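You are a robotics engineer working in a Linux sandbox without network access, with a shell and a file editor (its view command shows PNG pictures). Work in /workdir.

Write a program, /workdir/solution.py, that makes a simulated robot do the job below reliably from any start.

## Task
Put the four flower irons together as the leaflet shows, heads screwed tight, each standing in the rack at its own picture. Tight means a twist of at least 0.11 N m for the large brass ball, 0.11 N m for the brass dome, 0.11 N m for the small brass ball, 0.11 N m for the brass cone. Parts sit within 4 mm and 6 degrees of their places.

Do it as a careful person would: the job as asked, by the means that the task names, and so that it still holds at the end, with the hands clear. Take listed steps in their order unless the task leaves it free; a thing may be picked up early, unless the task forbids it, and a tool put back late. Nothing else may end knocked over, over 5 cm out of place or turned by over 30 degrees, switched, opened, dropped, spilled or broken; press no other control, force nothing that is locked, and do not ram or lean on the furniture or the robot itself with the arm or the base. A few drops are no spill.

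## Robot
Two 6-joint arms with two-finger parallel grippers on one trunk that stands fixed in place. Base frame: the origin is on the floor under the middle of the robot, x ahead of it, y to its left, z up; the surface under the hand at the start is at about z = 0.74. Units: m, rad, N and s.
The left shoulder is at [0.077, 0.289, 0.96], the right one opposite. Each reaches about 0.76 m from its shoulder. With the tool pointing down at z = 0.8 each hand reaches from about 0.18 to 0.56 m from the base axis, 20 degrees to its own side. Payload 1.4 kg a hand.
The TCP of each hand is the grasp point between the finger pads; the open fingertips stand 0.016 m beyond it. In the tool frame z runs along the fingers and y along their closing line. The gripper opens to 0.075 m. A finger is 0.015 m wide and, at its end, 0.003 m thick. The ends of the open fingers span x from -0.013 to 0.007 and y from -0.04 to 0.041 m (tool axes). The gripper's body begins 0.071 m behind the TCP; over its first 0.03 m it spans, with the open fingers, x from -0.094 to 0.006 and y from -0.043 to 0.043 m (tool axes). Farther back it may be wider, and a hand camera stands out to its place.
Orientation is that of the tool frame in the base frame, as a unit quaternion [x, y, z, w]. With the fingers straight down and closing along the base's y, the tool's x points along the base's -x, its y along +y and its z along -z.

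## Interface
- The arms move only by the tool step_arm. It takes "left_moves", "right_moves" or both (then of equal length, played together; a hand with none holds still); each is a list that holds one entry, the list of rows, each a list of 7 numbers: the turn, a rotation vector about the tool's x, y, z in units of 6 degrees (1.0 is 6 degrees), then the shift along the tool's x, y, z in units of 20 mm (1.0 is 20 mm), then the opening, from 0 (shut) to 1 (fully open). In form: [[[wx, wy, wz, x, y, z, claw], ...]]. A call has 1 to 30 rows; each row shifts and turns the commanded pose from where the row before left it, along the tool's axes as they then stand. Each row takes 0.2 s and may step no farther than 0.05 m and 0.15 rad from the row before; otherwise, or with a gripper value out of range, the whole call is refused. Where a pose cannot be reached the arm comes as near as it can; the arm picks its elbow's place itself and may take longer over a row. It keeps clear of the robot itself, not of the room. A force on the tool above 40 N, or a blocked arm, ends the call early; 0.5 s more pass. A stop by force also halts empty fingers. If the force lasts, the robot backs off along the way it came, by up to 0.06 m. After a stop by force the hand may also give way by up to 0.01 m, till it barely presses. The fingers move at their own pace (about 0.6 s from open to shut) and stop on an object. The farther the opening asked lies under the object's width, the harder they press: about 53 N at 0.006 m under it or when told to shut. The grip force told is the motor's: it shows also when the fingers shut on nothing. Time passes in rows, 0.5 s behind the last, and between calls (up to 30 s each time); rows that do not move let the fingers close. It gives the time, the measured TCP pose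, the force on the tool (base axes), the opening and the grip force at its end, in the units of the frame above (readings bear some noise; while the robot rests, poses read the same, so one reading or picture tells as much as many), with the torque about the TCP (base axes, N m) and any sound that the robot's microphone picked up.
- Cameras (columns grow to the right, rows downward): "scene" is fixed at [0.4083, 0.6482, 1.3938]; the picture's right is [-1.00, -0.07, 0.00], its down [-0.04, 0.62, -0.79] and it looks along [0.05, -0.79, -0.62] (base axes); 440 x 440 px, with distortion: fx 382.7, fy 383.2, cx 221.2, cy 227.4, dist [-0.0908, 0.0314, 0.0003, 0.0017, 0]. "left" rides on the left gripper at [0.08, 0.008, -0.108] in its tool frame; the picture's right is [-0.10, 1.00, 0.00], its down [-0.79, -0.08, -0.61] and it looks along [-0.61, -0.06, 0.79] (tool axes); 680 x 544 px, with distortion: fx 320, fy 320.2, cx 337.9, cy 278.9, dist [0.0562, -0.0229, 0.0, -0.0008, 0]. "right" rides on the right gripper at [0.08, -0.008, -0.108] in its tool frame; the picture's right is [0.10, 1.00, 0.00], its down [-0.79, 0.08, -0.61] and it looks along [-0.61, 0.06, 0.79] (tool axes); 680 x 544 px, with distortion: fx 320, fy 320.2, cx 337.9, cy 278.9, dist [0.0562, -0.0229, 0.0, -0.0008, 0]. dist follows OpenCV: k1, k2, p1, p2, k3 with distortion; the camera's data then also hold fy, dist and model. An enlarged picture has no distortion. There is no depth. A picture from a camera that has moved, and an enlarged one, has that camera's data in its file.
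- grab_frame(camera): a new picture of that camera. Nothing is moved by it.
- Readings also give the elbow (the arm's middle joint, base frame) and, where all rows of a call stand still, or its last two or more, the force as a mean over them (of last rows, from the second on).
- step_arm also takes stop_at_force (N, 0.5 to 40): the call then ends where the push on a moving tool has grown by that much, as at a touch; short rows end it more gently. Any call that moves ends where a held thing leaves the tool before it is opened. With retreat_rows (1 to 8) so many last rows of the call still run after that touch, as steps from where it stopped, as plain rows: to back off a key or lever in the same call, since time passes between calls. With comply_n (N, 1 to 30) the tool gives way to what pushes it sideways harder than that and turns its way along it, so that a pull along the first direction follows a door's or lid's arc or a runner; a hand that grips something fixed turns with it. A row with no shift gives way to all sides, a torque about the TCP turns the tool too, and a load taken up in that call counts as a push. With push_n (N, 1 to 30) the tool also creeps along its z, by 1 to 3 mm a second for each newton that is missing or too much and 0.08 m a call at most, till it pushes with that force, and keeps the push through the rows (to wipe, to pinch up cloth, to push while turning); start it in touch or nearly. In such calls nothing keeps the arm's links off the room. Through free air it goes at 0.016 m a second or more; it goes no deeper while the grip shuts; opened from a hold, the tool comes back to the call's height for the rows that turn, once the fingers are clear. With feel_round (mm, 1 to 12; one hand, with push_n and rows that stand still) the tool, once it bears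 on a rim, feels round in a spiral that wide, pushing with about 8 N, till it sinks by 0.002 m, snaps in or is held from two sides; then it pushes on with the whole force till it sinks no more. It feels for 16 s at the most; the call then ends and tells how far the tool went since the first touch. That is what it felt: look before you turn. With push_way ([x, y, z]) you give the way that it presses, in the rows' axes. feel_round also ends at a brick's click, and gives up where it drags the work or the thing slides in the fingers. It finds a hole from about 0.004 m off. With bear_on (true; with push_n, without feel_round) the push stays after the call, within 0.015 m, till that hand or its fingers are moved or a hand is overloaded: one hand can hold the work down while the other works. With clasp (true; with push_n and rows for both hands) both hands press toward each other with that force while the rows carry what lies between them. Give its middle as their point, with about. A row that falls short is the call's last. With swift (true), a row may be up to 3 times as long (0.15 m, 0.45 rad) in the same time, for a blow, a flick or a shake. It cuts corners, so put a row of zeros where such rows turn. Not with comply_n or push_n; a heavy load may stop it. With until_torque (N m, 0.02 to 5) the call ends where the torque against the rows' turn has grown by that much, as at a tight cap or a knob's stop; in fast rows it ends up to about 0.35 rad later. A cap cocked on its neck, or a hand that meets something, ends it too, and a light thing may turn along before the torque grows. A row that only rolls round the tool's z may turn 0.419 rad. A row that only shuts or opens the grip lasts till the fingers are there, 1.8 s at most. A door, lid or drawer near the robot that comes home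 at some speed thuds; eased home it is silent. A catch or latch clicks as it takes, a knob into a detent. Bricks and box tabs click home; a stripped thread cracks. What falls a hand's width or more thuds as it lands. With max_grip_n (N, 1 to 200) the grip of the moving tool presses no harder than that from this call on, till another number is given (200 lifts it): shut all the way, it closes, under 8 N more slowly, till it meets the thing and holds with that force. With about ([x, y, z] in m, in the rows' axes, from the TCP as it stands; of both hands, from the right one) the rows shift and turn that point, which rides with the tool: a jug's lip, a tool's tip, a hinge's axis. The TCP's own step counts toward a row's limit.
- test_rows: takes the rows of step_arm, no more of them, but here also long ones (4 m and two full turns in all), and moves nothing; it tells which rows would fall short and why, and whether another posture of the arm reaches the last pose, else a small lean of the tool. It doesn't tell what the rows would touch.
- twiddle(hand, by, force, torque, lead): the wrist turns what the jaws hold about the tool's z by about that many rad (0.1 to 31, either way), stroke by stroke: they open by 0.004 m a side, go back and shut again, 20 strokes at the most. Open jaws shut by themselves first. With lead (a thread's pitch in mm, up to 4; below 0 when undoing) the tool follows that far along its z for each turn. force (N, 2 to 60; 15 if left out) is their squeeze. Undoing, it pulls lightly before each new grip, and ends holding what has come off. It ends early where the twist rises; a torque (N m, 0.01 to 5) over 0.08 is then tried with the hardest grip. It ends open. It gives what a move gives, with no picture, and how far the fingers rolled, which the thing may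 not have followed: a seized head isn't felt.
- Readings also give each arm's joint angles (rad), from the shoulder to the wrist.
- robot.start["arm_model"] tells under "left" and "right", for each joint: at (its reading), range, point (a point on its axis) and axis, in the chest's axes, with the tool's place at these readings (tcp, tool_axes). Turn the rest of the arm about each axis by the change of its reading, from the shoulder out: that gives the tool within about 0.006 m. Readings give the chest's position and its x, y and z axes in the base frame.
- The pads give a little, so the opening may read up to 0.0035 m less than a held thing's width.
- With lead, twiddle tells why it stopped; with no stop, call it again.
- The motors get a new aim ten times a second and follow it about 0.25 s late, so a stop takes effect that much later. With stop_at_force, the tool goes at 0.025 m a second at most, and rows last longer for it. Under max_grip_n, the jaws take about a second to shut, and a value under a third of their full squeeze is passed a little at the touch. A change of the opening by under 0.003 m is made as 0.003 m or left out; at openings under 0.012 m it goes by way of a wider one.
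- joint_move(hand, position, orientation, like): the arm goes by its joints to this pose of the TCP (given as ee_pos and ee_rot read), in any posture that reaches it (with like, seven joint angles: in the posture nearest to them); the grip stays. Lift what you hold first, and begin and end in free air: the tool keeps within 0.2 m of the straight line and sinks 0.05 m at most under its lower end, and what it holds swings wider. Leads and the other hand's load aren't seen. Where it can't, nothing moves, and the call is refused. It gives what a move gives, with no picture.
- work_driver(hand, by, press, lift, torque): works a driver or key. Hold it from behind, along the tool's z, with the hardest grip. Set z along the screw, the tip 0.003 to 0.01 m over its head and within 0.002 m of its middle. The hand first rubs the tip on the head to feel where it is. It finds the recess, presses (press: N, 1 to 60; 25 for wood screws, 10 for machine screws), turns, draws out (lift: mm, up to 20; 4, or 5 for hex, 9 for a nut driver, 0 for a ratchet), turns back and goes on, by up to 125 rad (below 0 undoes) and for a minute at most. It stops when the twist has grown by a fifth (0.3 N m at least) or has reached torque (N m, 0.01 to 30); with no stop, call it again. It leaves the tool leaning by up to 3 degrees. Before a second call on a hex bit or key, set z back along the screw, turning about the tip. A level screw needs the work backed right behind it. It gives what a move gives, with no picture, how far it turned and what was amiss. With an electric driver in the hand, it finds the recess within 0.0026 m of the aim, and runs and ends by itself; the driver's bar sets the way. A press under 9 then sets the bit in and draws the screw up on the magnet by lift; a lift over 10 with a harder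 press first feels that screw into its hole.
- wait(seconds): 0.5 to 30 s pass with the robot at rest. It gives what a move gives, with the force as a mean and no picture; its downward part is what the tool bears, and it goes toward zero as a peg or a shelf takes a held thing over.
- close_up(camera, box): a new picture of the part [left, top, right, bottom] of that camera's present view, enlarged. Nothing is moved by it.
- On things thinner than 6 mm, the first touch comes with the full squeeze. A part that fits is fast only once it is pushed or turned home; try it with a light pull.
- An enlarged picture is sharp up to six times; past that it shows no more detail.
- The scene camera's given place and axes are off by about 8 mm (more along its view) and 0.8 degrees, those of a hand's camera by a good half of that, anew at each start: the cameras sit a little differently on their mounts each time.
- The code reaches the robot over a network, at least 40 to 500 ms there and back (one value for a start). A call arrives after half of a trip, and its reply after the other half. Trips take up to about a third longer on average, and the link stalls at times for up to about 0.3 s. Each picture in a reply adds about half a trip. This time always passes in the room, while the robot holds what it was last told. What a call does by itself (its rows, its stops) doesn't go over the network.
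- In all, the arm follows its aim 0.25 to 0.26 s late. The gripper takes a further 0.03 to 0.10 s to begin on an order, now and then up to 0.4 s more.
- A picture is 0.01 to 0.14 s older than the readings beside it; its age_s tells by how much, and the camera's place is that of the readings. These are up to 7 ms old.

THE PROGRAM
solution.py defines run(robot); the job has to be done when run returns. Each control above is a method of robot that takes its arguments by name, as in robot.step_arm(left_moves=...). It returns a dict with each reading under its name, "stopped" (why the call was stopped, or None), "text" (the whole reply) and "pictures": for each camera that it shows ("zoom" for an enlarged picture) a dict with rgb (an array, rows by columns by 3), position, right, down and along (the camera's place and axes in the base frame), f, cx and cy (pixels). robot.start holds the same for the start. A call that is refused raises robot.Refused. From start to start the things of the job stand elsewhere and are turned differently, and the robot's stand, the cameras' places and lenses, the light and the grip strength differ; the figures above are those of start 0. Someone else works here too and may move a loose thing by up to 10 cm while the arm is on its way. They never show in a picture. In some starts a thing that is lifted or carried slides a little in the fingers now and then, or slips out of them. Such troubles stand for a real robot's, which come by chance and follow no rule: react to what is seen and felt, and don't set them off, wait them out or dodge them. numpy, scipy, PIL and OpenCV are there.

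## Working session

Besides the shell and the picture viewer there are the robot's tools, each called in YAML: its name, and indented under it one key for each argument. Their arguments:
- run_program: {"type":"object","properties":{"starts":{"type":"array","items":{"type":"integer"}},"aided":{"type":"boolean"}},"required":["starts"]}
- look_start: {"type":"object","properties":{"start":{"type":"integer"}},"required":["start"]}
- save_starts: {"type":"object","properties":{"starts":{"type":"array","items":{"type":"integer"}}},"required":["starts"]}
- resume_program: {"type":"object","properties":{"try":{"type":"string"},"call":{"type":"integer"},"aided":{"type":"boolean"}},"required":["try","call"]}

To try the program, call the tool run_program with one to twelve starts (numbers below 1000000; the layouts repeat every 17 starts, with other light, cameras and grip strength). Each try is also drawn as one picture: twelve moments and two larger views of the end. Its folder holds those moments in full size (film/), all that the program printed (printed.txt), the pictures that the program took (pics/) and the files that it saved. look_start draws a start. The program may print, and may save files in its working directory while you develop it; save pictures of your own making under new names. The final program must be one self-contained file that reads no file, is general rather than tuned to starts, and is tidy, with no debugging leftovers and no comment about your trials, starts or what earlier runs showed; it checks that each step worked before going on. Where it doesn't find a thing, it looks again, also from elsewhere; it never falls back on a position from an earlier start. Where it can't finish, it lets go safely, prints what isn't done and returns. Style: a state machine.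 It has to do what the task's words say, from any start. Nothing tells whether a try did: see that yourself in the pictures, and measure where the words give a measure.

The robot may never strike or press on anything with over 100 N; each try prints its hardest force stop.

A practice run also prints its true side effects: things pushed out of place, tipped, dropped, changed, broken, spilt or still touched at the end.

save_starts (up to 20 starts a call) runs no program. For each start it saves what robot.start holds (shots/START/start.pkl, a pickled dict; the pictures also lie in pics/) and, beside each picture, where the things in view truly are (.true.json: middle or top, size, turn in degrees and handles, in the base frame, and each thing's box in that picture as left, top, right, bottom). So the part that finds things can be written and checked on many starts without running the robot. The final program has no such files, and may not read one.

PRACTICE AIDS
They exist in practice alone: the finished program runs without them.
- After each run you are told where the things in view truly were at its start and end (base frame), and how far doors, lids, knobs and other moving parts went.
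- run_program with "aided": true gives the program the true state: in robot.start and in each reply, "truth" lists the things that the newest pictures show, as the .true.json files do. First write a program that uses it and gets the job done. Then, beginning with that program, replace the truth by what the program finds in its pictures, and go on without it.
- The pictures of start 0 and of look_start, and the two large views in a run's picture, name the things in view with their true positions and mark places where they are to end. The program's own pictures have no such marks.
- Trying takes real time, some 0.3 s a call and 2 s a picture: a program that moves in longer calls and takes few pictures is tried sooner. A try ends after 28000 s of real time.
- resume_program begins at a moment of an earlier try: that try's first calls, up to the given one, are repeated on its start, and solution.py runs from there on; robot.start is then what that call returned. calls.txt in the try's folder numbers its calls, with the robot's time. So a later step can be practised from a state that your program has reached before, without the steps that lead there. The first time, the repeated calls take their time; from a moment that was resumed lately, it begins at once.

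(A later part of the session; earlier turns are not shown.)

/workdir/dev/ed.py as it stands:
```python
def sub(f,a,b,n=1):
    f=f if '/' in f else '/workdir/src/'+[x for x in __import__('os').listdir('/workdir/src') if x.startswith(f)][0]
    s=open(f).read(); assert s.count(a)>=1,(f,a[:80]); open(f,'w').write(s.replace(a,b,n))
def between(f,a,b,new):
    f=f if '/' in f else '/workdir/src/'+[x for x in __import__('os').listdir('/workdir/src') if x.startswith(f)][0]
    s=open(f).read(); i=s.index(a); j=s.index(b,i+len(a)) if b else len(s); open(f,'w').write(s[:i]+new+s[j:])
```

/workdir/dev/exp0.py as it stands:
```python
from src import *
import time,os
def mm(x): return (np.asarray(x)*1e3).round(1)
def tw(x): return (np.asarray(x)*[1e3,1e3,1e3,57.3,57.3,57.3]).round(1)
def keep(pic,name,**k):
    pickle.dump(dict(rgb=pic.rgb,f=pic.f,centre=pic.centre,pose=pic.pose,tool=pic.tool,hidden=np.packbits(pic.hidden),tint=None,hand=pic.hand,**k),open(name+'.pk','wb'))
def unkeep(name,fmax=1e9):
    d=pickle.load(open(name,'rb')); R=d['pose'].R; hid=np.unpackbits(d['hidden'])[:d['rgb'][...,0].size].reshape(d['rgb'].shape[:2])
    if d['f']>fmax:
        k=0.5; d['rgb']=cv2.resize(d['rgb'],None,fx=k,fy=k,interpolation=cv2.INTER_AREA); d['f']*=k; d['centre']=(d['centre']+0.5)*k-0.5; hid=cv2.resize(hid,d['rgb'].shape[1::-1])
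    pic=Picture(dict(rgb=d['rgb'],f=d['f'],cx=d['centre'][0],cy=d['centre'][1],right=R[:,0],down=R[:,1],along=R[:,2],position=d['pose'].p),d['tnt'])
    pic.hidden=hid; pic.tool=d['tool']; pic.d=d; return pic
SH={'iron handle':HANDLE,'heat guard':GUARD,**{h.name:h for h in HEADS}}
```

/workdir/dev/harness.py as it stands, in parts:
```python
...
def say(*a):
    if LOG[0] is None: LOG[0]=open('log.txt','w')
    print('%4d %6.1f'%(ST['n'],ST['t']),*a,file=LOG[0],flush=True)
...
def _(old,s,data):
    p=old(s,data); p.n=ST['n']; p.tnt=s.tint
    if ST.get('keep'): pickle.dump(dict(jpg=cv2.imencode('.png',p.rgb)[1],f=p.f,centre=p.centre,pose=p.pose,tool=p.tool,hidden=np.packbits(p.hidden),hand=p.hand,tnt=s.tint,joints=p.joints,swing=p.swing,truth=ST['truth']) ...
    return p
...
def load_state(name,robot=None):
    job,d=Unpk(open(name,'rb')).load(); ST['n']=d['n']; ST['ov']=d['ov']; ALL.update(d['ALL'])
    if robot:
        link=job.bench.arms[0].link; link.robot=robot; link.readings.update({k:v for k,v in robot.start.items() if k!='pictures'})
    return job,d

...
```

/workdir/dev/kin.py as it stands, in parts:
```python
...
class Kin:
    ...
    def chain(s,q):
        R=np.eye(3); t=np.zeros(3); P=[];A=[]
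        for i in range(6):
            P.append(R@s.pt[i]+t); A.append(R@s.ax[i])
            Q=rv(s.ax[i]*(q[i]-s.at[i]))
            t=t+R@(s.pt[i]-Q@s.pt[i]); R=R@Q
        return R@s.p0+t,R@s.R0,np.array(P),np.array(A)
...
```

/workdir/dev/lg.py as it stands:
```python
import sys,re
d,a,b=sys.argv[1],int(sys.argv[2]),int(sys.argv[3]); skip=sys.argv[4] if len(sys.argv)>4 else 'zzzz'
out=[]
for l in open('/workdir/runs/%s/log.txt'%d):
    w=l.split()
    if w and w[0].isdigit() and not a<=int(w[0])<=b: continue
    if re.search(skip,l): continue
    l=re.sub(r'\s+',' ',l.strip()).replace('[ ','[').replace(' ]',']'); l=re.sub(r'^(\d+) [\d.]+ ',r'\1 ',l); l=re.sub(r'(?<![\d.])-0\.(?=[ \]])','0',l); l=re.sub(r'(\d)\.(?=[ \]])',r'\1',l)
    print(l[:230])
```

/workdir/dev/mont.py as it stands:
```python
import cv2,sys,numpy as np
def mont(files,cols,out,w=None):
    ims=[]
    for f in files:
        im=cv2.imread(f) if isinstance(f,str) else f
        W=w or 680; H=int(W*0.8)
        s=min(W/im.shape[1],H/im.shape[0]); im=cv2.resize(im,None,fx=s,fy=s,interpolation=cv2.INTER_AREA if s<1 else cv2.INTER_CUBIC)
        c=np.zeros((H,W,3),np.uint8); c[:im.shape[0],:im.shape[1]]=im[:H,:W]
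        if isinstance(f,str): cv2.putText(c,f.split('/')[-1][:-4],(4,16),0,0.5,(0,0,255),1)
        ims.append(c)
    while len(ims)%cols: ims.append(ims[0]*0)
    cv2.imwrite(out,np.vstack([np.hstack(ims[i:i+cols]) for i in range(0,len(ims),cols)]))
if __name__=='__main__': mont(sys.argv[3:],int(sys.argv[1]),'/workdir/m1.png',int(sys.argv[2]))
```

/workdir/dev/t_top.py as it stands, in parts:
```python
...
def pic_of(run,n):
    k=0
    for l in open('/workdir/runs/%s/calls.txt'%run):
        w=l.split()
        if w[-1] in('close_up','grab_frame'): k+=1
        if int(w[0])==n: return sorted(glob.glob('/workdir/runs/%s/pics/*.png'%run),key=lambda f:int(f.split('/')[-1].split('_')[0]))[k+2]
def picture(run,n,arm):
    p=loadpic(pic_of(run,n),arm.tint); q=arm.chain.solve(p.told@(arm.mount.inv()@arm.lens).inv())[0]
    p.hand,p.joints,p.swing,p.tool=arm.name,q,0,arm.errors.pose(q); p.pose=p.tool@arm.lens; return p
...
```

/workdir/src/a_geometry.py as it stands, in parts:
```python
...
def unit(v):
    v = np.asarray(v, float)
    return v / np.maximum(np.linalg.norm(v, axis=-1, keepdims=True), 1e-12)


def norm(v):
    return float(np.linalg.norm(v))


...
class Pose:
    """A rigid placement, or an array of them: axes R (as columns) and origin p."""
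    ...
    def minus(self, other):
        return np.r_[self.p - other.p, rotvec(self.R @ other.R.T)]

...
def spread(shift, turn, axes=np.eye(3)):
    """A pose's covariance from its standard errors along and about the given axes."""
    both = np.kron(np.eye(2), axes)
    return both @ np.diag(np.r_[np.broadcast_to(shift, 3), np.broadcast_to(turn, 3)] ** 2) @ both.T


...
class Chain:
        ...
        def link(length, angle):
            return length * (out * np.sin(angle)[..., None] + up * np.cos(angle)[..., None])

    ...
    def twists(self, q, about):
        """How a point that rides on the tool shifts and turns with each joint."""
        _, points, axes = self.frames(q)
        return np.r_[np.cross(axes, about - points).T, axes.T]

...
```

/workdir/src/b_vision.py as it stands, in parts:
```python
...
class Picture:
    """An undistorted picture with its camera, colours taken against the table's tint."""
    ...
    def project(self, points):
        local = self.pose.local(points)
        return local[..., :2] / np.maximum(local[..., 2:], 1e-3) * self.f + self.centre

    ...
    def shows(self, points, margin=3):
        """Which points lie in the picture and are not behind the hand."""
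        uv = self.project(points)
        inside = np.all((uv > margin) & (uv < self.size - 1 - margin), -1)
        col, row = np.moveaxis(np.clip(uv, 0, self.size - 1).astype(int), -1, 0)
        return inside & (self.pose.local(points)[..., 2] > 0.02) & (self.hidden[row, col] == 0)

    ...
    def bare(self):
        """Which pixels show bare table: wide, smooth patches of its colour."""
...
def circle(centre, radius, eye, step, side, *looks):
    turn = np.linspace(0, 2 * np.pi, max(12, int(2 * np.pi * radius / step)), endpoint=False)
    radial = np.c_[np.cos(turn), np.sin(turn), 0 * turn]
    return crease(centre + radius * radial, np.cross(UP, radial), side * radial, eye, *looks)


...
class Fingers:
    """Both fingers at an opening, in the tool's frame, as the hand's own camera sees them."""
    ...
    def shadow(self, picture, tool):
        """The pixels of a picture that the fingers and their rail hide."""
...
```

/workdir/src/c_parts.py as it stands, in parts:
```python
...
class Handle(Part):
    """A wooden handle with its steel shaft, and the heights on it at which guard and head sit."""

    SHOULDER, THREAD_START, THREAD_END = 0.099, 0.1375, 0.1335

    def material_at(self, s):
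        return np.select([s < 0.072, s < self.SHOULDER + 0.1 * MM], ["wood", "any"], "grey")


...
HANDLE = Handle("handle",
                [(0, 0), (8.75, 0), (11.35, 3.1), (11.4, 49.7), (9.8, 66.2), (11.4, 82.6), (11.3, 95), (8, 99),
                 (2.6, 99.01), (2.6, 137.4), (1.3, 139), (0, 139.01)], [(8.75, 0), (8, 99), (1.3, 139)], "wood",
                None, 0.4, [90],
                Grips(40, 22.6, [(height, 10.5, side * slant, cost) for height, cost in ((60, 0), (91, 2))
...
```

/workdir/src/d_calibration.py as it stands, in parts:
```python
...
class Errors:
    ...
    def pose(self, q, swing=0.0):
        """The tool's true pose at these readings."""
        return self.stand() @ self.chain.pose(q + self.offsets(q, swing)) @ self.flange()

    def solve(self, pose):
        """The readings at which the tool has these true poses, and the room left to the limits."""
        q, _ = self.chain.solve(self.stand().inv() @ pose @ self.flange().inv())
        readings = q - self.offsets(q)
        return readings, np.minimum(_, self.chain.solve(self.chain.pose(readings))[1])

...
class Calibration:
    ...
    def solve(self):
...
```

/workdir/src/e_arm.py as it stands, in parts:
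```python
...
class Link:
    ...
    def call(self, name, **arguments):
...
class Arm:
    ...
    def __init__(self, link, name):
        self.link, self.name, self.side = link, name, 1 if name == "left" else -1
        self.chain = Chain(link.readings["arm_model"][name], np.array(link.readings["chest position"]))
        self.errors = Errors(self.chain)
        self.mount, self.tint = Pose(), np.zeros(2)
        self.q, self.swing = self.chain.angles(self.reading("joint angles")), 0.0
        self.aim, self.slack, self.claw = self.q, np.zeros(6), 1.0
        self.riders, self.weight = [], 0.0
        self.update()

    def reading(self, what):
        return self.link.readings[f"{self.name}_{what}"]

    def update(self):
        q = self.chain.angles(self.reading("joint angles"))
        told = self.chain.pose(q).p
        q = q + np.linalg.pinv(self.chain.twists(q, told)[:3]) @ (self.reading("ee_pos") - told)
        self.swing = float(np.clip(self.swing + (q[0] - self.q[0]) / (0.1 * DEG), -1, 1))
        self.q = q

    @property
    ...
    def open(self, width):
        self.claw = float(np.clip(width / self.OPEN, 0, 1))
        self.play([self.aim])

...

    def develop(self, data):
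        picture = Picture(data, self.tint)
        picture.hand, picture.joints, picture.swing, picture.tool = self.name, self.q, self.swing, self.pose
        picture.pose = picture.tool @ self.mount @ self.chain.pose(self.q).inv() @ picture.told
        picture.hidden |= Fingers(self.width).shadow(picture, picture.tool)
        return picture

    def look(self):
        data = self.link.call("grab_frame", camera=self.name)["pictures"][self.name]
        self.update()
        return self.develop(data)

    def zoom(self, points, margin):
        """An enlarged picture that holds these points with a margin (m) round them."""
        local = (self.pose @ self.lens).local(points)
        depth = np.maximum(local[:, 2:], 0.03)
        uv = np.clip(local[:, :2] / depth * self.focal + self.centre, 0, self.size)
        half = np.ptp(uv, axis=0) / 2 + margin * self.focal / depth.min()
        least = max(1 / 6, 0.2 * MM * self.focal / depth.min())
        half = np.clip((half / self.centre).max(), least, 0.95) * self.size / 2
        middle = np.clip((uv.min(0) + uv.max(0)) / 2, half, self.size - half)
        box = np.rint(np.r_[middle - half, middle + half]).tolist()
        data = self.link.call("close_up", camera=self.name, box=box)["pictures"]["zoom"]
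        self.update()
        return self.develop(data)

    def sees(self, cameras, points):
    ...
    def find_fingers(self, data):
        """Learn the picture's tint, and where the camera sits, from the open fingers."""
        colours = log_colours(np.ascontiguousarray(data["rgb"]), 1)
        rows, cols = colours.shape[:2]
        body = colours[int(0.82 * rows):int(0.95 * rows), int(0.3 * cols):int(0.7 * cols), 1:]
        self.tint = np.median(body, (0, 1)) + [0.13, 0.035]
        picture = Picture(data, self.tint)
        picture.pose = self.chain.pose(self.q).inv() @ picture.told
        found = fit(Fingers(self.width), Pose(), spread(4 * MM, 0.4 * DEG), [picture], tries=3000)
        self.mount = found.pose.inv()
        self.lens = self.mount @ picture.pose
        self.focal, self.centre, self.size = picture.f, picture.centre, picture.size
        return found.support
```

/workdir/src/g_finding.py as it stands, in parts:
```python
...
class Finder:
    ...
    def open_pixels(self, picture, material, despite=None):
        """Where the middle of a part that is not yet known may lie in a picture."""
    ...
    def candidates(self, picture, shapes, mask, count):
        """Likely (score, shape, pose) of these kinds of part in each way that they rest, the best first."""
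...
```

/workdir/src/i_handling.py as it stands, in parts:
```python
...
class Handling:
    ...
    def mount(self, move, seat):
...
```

View /workdir/m1.png

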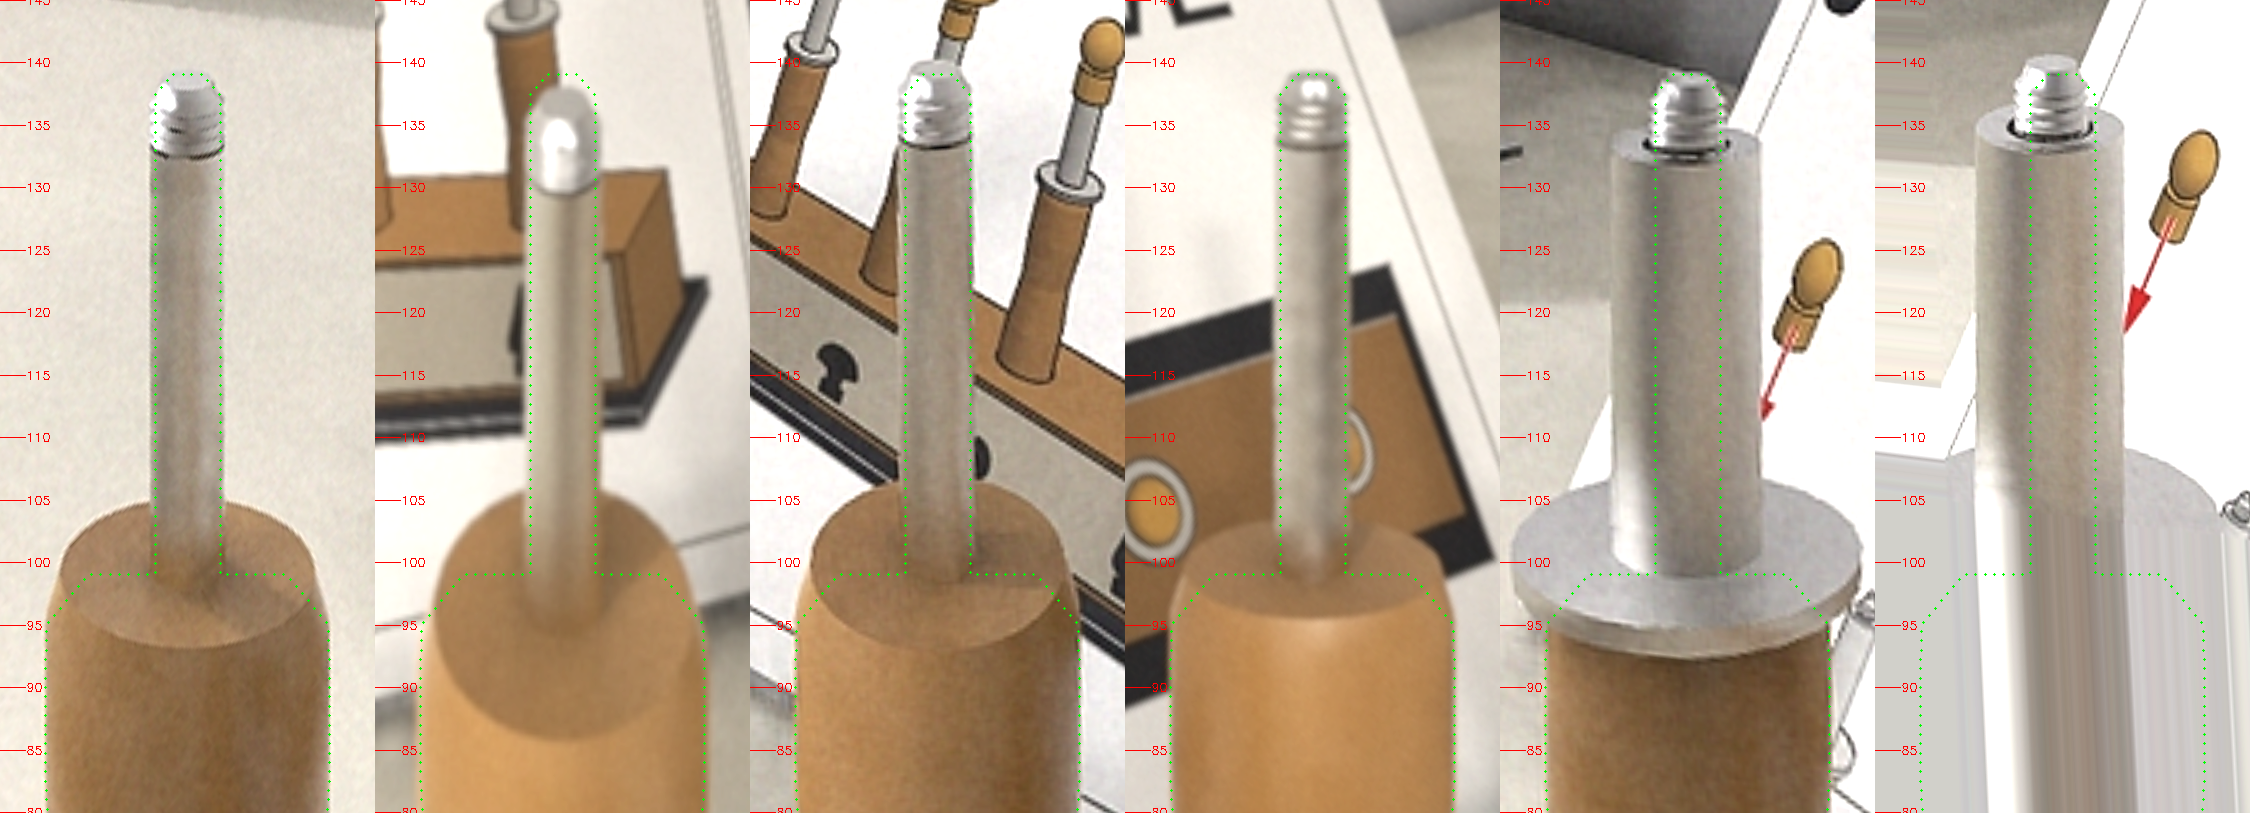

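```bash
cd /workdir; python3 - <<'E'
import sys; sys.path.insert(0,'dev')
from ed import *
sub('c','''(11.4, 82.6), (11.3, 95), (8, 99),
                 (2.6, 99.01), (2.6, 137.4), (1.3, 139), (0, 139.01)], [(8.75, 0), (8, 99), (1.3, 139)], "wood",
                None, 0.4, [90],''','''(11.4, 82.6), (11.35, 93),
                 (10.2, 99.3), (2.95, 99.31), (2.95, 137.6), (1.9, 139), (0, 139.01)],
                [(8.75, 0), (10.2, 99.3), (1.9, 139)], "wood", None, 0.4, [90],''')
sub('c','= 0.099, 0.1375','= 0.0993, 0.1375')
sub('e','''        q = q + np.linalg.pinv(self.chain.twists(q, told)[:3]) @ (self.reading("ee_pos") - told)
        self.swing = float(np.clip(self.swing + (q[0] - self.q[0]) / (0.1 * DEG), -1, 1))
        self.q = q
''','''        self.arrive(q + np.linalg.pinv(self.chain.twists(q, told)[:3]) @ (self.reading("ee_pos") - told))

    def arrive(self, q):
        self.swing = float(np.clip(self.swing + (q[0] - self.q[0]) / (0.1 * DEG), -1, 1))
        self.q = q
''')
between('e','    def develop','    def zoom','''    def develop(self, data):
        """A picture, placed by the calibration; its camera's place also tells where the arm has crept to."""
        picture = Picture(data, self.tint)
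        self.arrive(self.chain.solve(picture.told @ self.told_lens.inv())[0])
        picture.hand, picture.joints, picture.swing, picture.tool = self.name, self.q, self.swing, self.pose
        picture.pose = picture.tool @ self.lens
        picture.hidden |= Fingers(self.width).shadow(picture, picture.tool)
        return picture

    def look(self):
        return self.develop(self.link.call("grab_frame", camera=self.name)["pictures"][self.name])

''')
sub('e','''        data = self.link.call("close_up", camera=self.name, box=box)["pictures"]["zoom"]
        self.update()
        return self.develop(data)
''','''        return self.develop(self.link.call("close_up", camera=self.name, box=box)["pictures"]["zoom"])
''')
sub('e','''        picture.pose = self.chain.pose(self.q).inv() @ picture.told
        found = fit(Fingers(self.width), Pose(), spread(4 * MM, 0.4 * DEG), [picture], tries=3000)
        self.mount = found.pose.inv()
        self.lens = self.mount @ picture.pose
''','''        picture.pose = self.told_lens = self.chain.pose(self.q).inv() @ picture.told
        found = fit(Fingers(self.width), Pose(), spread(4 * MM, 0.4 * DEG), [picture], tries=3000)
        self.lens = found.pose.inv() @ self.told_lens
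''')
sub('e','''        self.mount, self.tint = Pose(), np.zeros(2)
''','''        self.told_lens = self.lens = self.focal = self.centre = self.size = self.tint = None
''')
h='/workdir/dev/harness.py'
sub(h,"    p=old(s,data); p.n=ST['n']; p.tnt=s.tint\n","    P=s.pose; p=old(s,data); p.n=ST['n']; p.tnt=s.tint\n    if norm(P.p-s.pose.p)>0.0007: say('     crept',s.name[0],tw(s.pose.minus(P)))\n")
sub(h,"    if robot:\n","    for a in job.bench.arms:\n        if not hasattr(a,'told_lens'): a.told_lens=a.mount.inv()@a.lens\n    if robot:\n")
sub('/workdir/dev/t_top.py',"(arm.mount.inv()@arm.lens).inv()","arm.told_lens.inv()")
E
python3 dev/t_top.py;  python3 dev/lg.py 027_start0 41 145 'sweep' | cut -c1-100 | awk '/guard sup/{n++; if($6>0.5) print; next} /fit#/{next} {print}' | head -70
```

```text
363 0.9090392268334282 [-1.1  4.2  0. ]
slope 26.67133275577309 0.2509355766627581
362 0.9173553719008263 [ 1.4  2.1 -0.2]
slope 40.03804421009553 0.16539220048049574
404 0.9291698400609291 [2.3 0.3 0.4]
slope 28.765119409166562 0.16209364253390257
405 0.8862275449101796 [ 0.2 -3.6  0.6]
slope 17.8929129467639 0.26583296498538606
407 0.600907029478458 [0.8 0.9 0.2]
slope 19.434577814363777 0.19683354413623694
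402 0.5633802816901409 [-1.3  3.4  0.3]
slope 23.28010796931052 0.20292188319400856
41 STATE survey | set up | real 61
56 fit#34 r guard sup 0.94 seen 0.57 [0 2.7 0.7 0.4 0.5 0]
64 fit#42 r guard sup 0.95 seen 1.00 [0.6 1.6 -5.1 -0.1 0.2 0]
65 fit#43 r guard sup 0.93 seen 1.00 [8.6 -0.9 -5.1 0 0.3 0]
122 fit#84 r guard sup 0.97 seen 1.00 [1.6 2.8 -7.6 0.2 0.1 0]
144 fit#110 l guard sup 0.71 seen 1.00 [-1.3 -0.5 -1.6 6.9 -0.6 -3.8]
145 gauge [-4 0.2 0 0 0 -0.4]
145 CHECK handle mid [423.2 56.2 758.9] tilt 90 head -12 err [-0.3 0 1.9] true tilt 90 yaw -102.0
145 CHECK handle mid [434.8 109.6 759] tilt 90 head -12 err [0 -0.5 2] true tilt 90 yaw -102.0
145 CHECK handle mid [445.7 160.2 758.9] tilt 90 head -12 err [0.5 -0.8 1.9] true tilt 90 yaw -102.0
145 CHECK brass dome mid [500.7 -38.8 754.4] tilt 0 head 61 err [0 1.5 -0.6] true tilt 0 yaw 98.0
145 CHECK large brass ball mid [427.8 -182.4 761.5] tilt 74 head -161 err [-1 1.4 -0.5] true tilt 73
145 CHECK small brass ball mid [343.3 -168.9 750.1] tilt 85 head -147 err [-0.6 1.3 1.1] true tilt 8
145 CHECK brass cone mid [395.8 -13.9 749.3] tilt 109 head -152 err [-0.1 1.7 0.3] true tilt 110 yaw
145 CHECK guard mid [331.3 -240.6 756.6] tilt 0 head 30 err [-1 1.5 -0.4] true tilt 0 yaw 10.0
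145 CHECK guard mid [485.4 -371.2 756.6] tilt 0 head 5 err [-1.1 0.1 -0.4] true tilt 0 yaw 124.0
145 CHECK handle mid [457 215.5 758.6] tilt 91 head -11 err [0.5 0.5 1.6] true tilt 90 yaw -102.0
145 CHECK guard mid [615.6 -268.6 755.5] tilt 0 head -71 err [-0.6 1.5 -1.4] true tilt 0 yaw -33.0
145 CHECK guard mid [200.3 329.6 752.2] tilt 97 head 89 err [-132 571.7 -4.8] true tilt 0 yaw 10.0
145 STATE choose | set up | real 209
145 plan handle for the brass cone left cost 4.9 handle mid [445.7 160.2 758.9] tilt 90 head -12 too
145 STATE pick | handle for the brass cone | real 210
145 > approach
```

```bash
cd /workdir; cat > dev/t_miss.py <<'E'
import sys; sys.path.insert(0,'/workdir/dev')
from t_top import *
run,pk,a,b=sys.argv[1:5]; X=np.array(eval(sys.argv[5])); shape=SH[sys.argv[6]]
job,_=load_state('runs/%s/%s'%(run,pk)); B=job.bench; f=job.finder; out=[]
for l in open('runs/%s/calls.txt'%run):
    w=l.split()
    if w[-1]=='grab_frame' and int(a)<=int(w[0])<=int(b):
        n=int(w[0]); arm=B.arms['right' in pic_of(run,n)]; p=picture(run,n,arm); p.hidden|=Fingers(0.075).shadow(p,p.tool)
        if not p.shows(X[None])[0]: continue
        u=p.project(X).astype(int); m=f.open_pixels(p,shape.material); c=f.candidates(p,[shape],m,6)
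        print(n,arm.name,'dist %.2f'%norm(X-p.pose.p),'slope %.2f'%unit(X-p.pose.p)[2],'uv',u,'mask',m[u[1],u[0]],[(round(s,2),round(1e3*norm(P.at(shape.middle)-X))) for s,_,P in c])
        im=np.ascontiguousarray(p.rgb[...,::-1]); im[m>0,2]//=2; cv2.circle(im,u,25,(0,0,255)); cv2.putText(im,str(n),(5,530),0,1,(0,255,255),2); out.append(im)
for i,im in enumerate(out): cv2.imwrite('/tmp/o%02d.png'%i,im)
os.system('python3 dev/mont.py 4 480 '+' '.join('/tmp/o%02d.png'%i for i in range(len(out))))
E
python3 dev/t_miss.py 027_start0 s0145_choose.pkl 41 145 "[0.595,-0.372,0.757]" "heat guard"
```

```text
43 right dist 0.40 slope -0.74 uv [ 59 137] mask 1 [(np.float64(0.88), 8), (np.float64(0.65), 3), (np.float64(0.58), 490), (np.float64(0.56), 502), (np.float64(0.56), 527), (np.float64(0.56), 438), (np.float64(0.55), 482), (np.float64(0.44), 491), (np.float64(0.39), 471), (np.float64(0.39), 513), (np.float64(0.38), 426), (np.float64(0.37), 483)]
91 right dist 0.29 slope -0.84 uv [546  96] mask 1 [(np.float64(0.97), 7), (np.float64(0.75), 8), (np.float64(0.54), 305), (np.float64(0.53), 22), (np.float64(0.53), 13), (np.float64(0.5), 9), (np.float64(0.49), 363), (np.float64(0.39), 111), (np.float64(0.34), 319), (np.float64(0.33), 22), (np.float64(0.32), 300), (np.float64(0.28), 425)]
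135 right dist 0.30 slope -0.85 uv [290 191] mask 1 [(np.float64(0.86), 7), (np.float64(0.72), 8), (np.float64(0.68), 10), (np.float64(0.67), 107), (np.float64(0.65), 109), (np.float64(0.63), 121), (np.float64(0.59), 321), (np.float64(0.47), 407), (np.float64(0.45), 395), (np.float64(0.45), 328), (np.float64(0.43), 375), (np.float64(0.43), 305)]
```

View /workdir/m1.png

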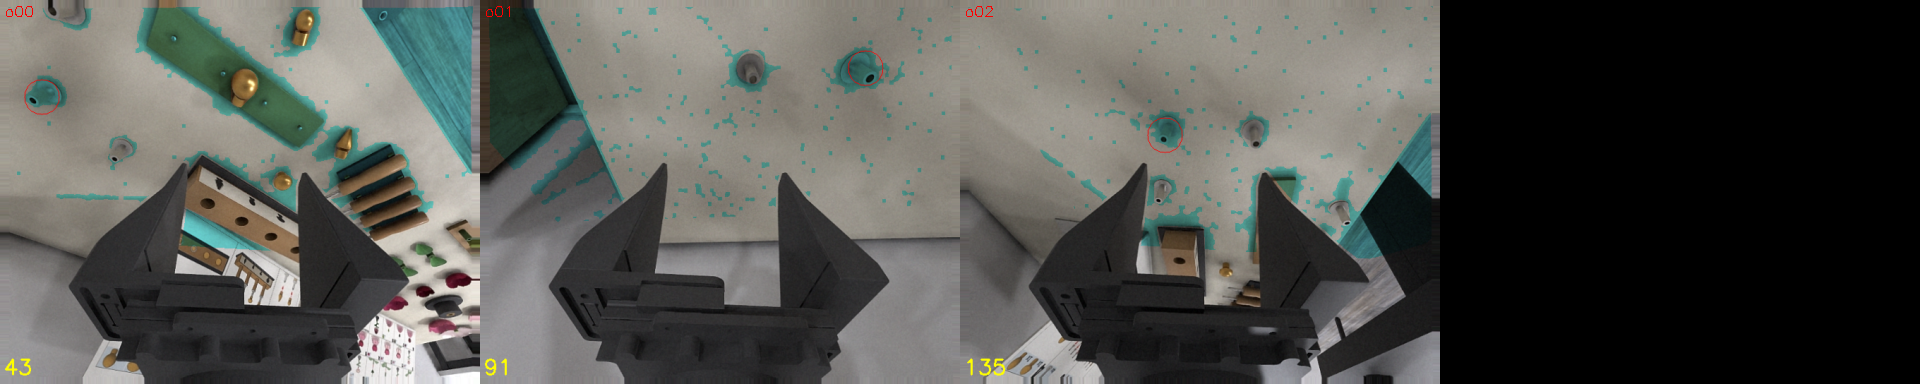

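View /workdir/runs/027_start0/f0110.jpg

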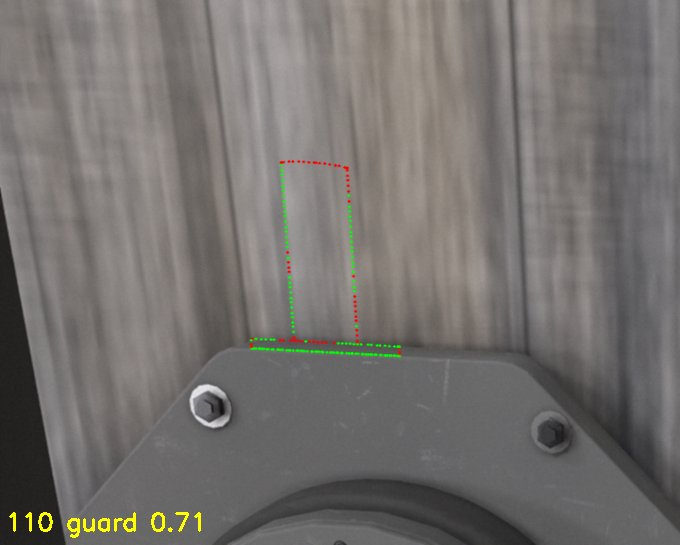

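```bash
cd /workdir; python3 dev/lg.py 027_start0 43 48 sweep; python3 dev/lg.py 027_start0 91 94 sweep;  python3 dev/lg.py 027_start0 135 138 sweep; cat > /tmp/t.py <<'E'
import sys; sys.path.insert(0,'/workdir/dev')
from t_top import *
job,_=load_state('runs/027_start0/s0145_choose.pkl'); B=job.bench; f=job.finder; arm=B.arms[1]
ST['overlays']=False
p=picture('027_start0',92,arm); X=np.array([0.595,-0.372,0.757]); u=p.project(X).astype(int); m=f.open_pixels(p,'grey'); print(u,p.size,m[u[1],u[0]],p.bare()[u[1],u[0]])
im=np.ascontiguousarray(p.rgb[...,::-1]); im[m>0,2]//=2; cv2.imwrite('m1.png',im)
E
python3 /tmp/t.py
```

```text
44 fit#19 r handle sup 0.92 seen 0.86 [-0.3 -8.6 5.7 0 0.2 -1.9]
45 fit#20 r handle sup 0.94 seen 0.82 [-1.2 -8 5.8 0 -0.1 -2.1]
45 fit#21 r handle sup 0.42 seen 0.78 [1 1.1 -0.7 -0.1 -0.3 -0.7]
48 fit#22 r handle sup 0.93 seen 0.77 [0.4 -8.9 5.7 0 0 -2]
48 fit#23 r handle sup 0.40 seen 0.76 [2.4 -0.4 1.3 -1.9 -1.3 -1.9]
136 fit#101 r guard sup 0.46 seen 1.00 [-2.1 -4.3 7.5 -1.9 0.3 -2.1]
137 fit#102 r guard sup 0.50 seen 1.00 [-1.9 -4.8 6.8 -2.8 0.6 -2.1]
138 fit#103 r guard sup 0.00 seen 0.00 [0 0 0 0 0 0]
[385 237] [680 545] 0 1.0
```

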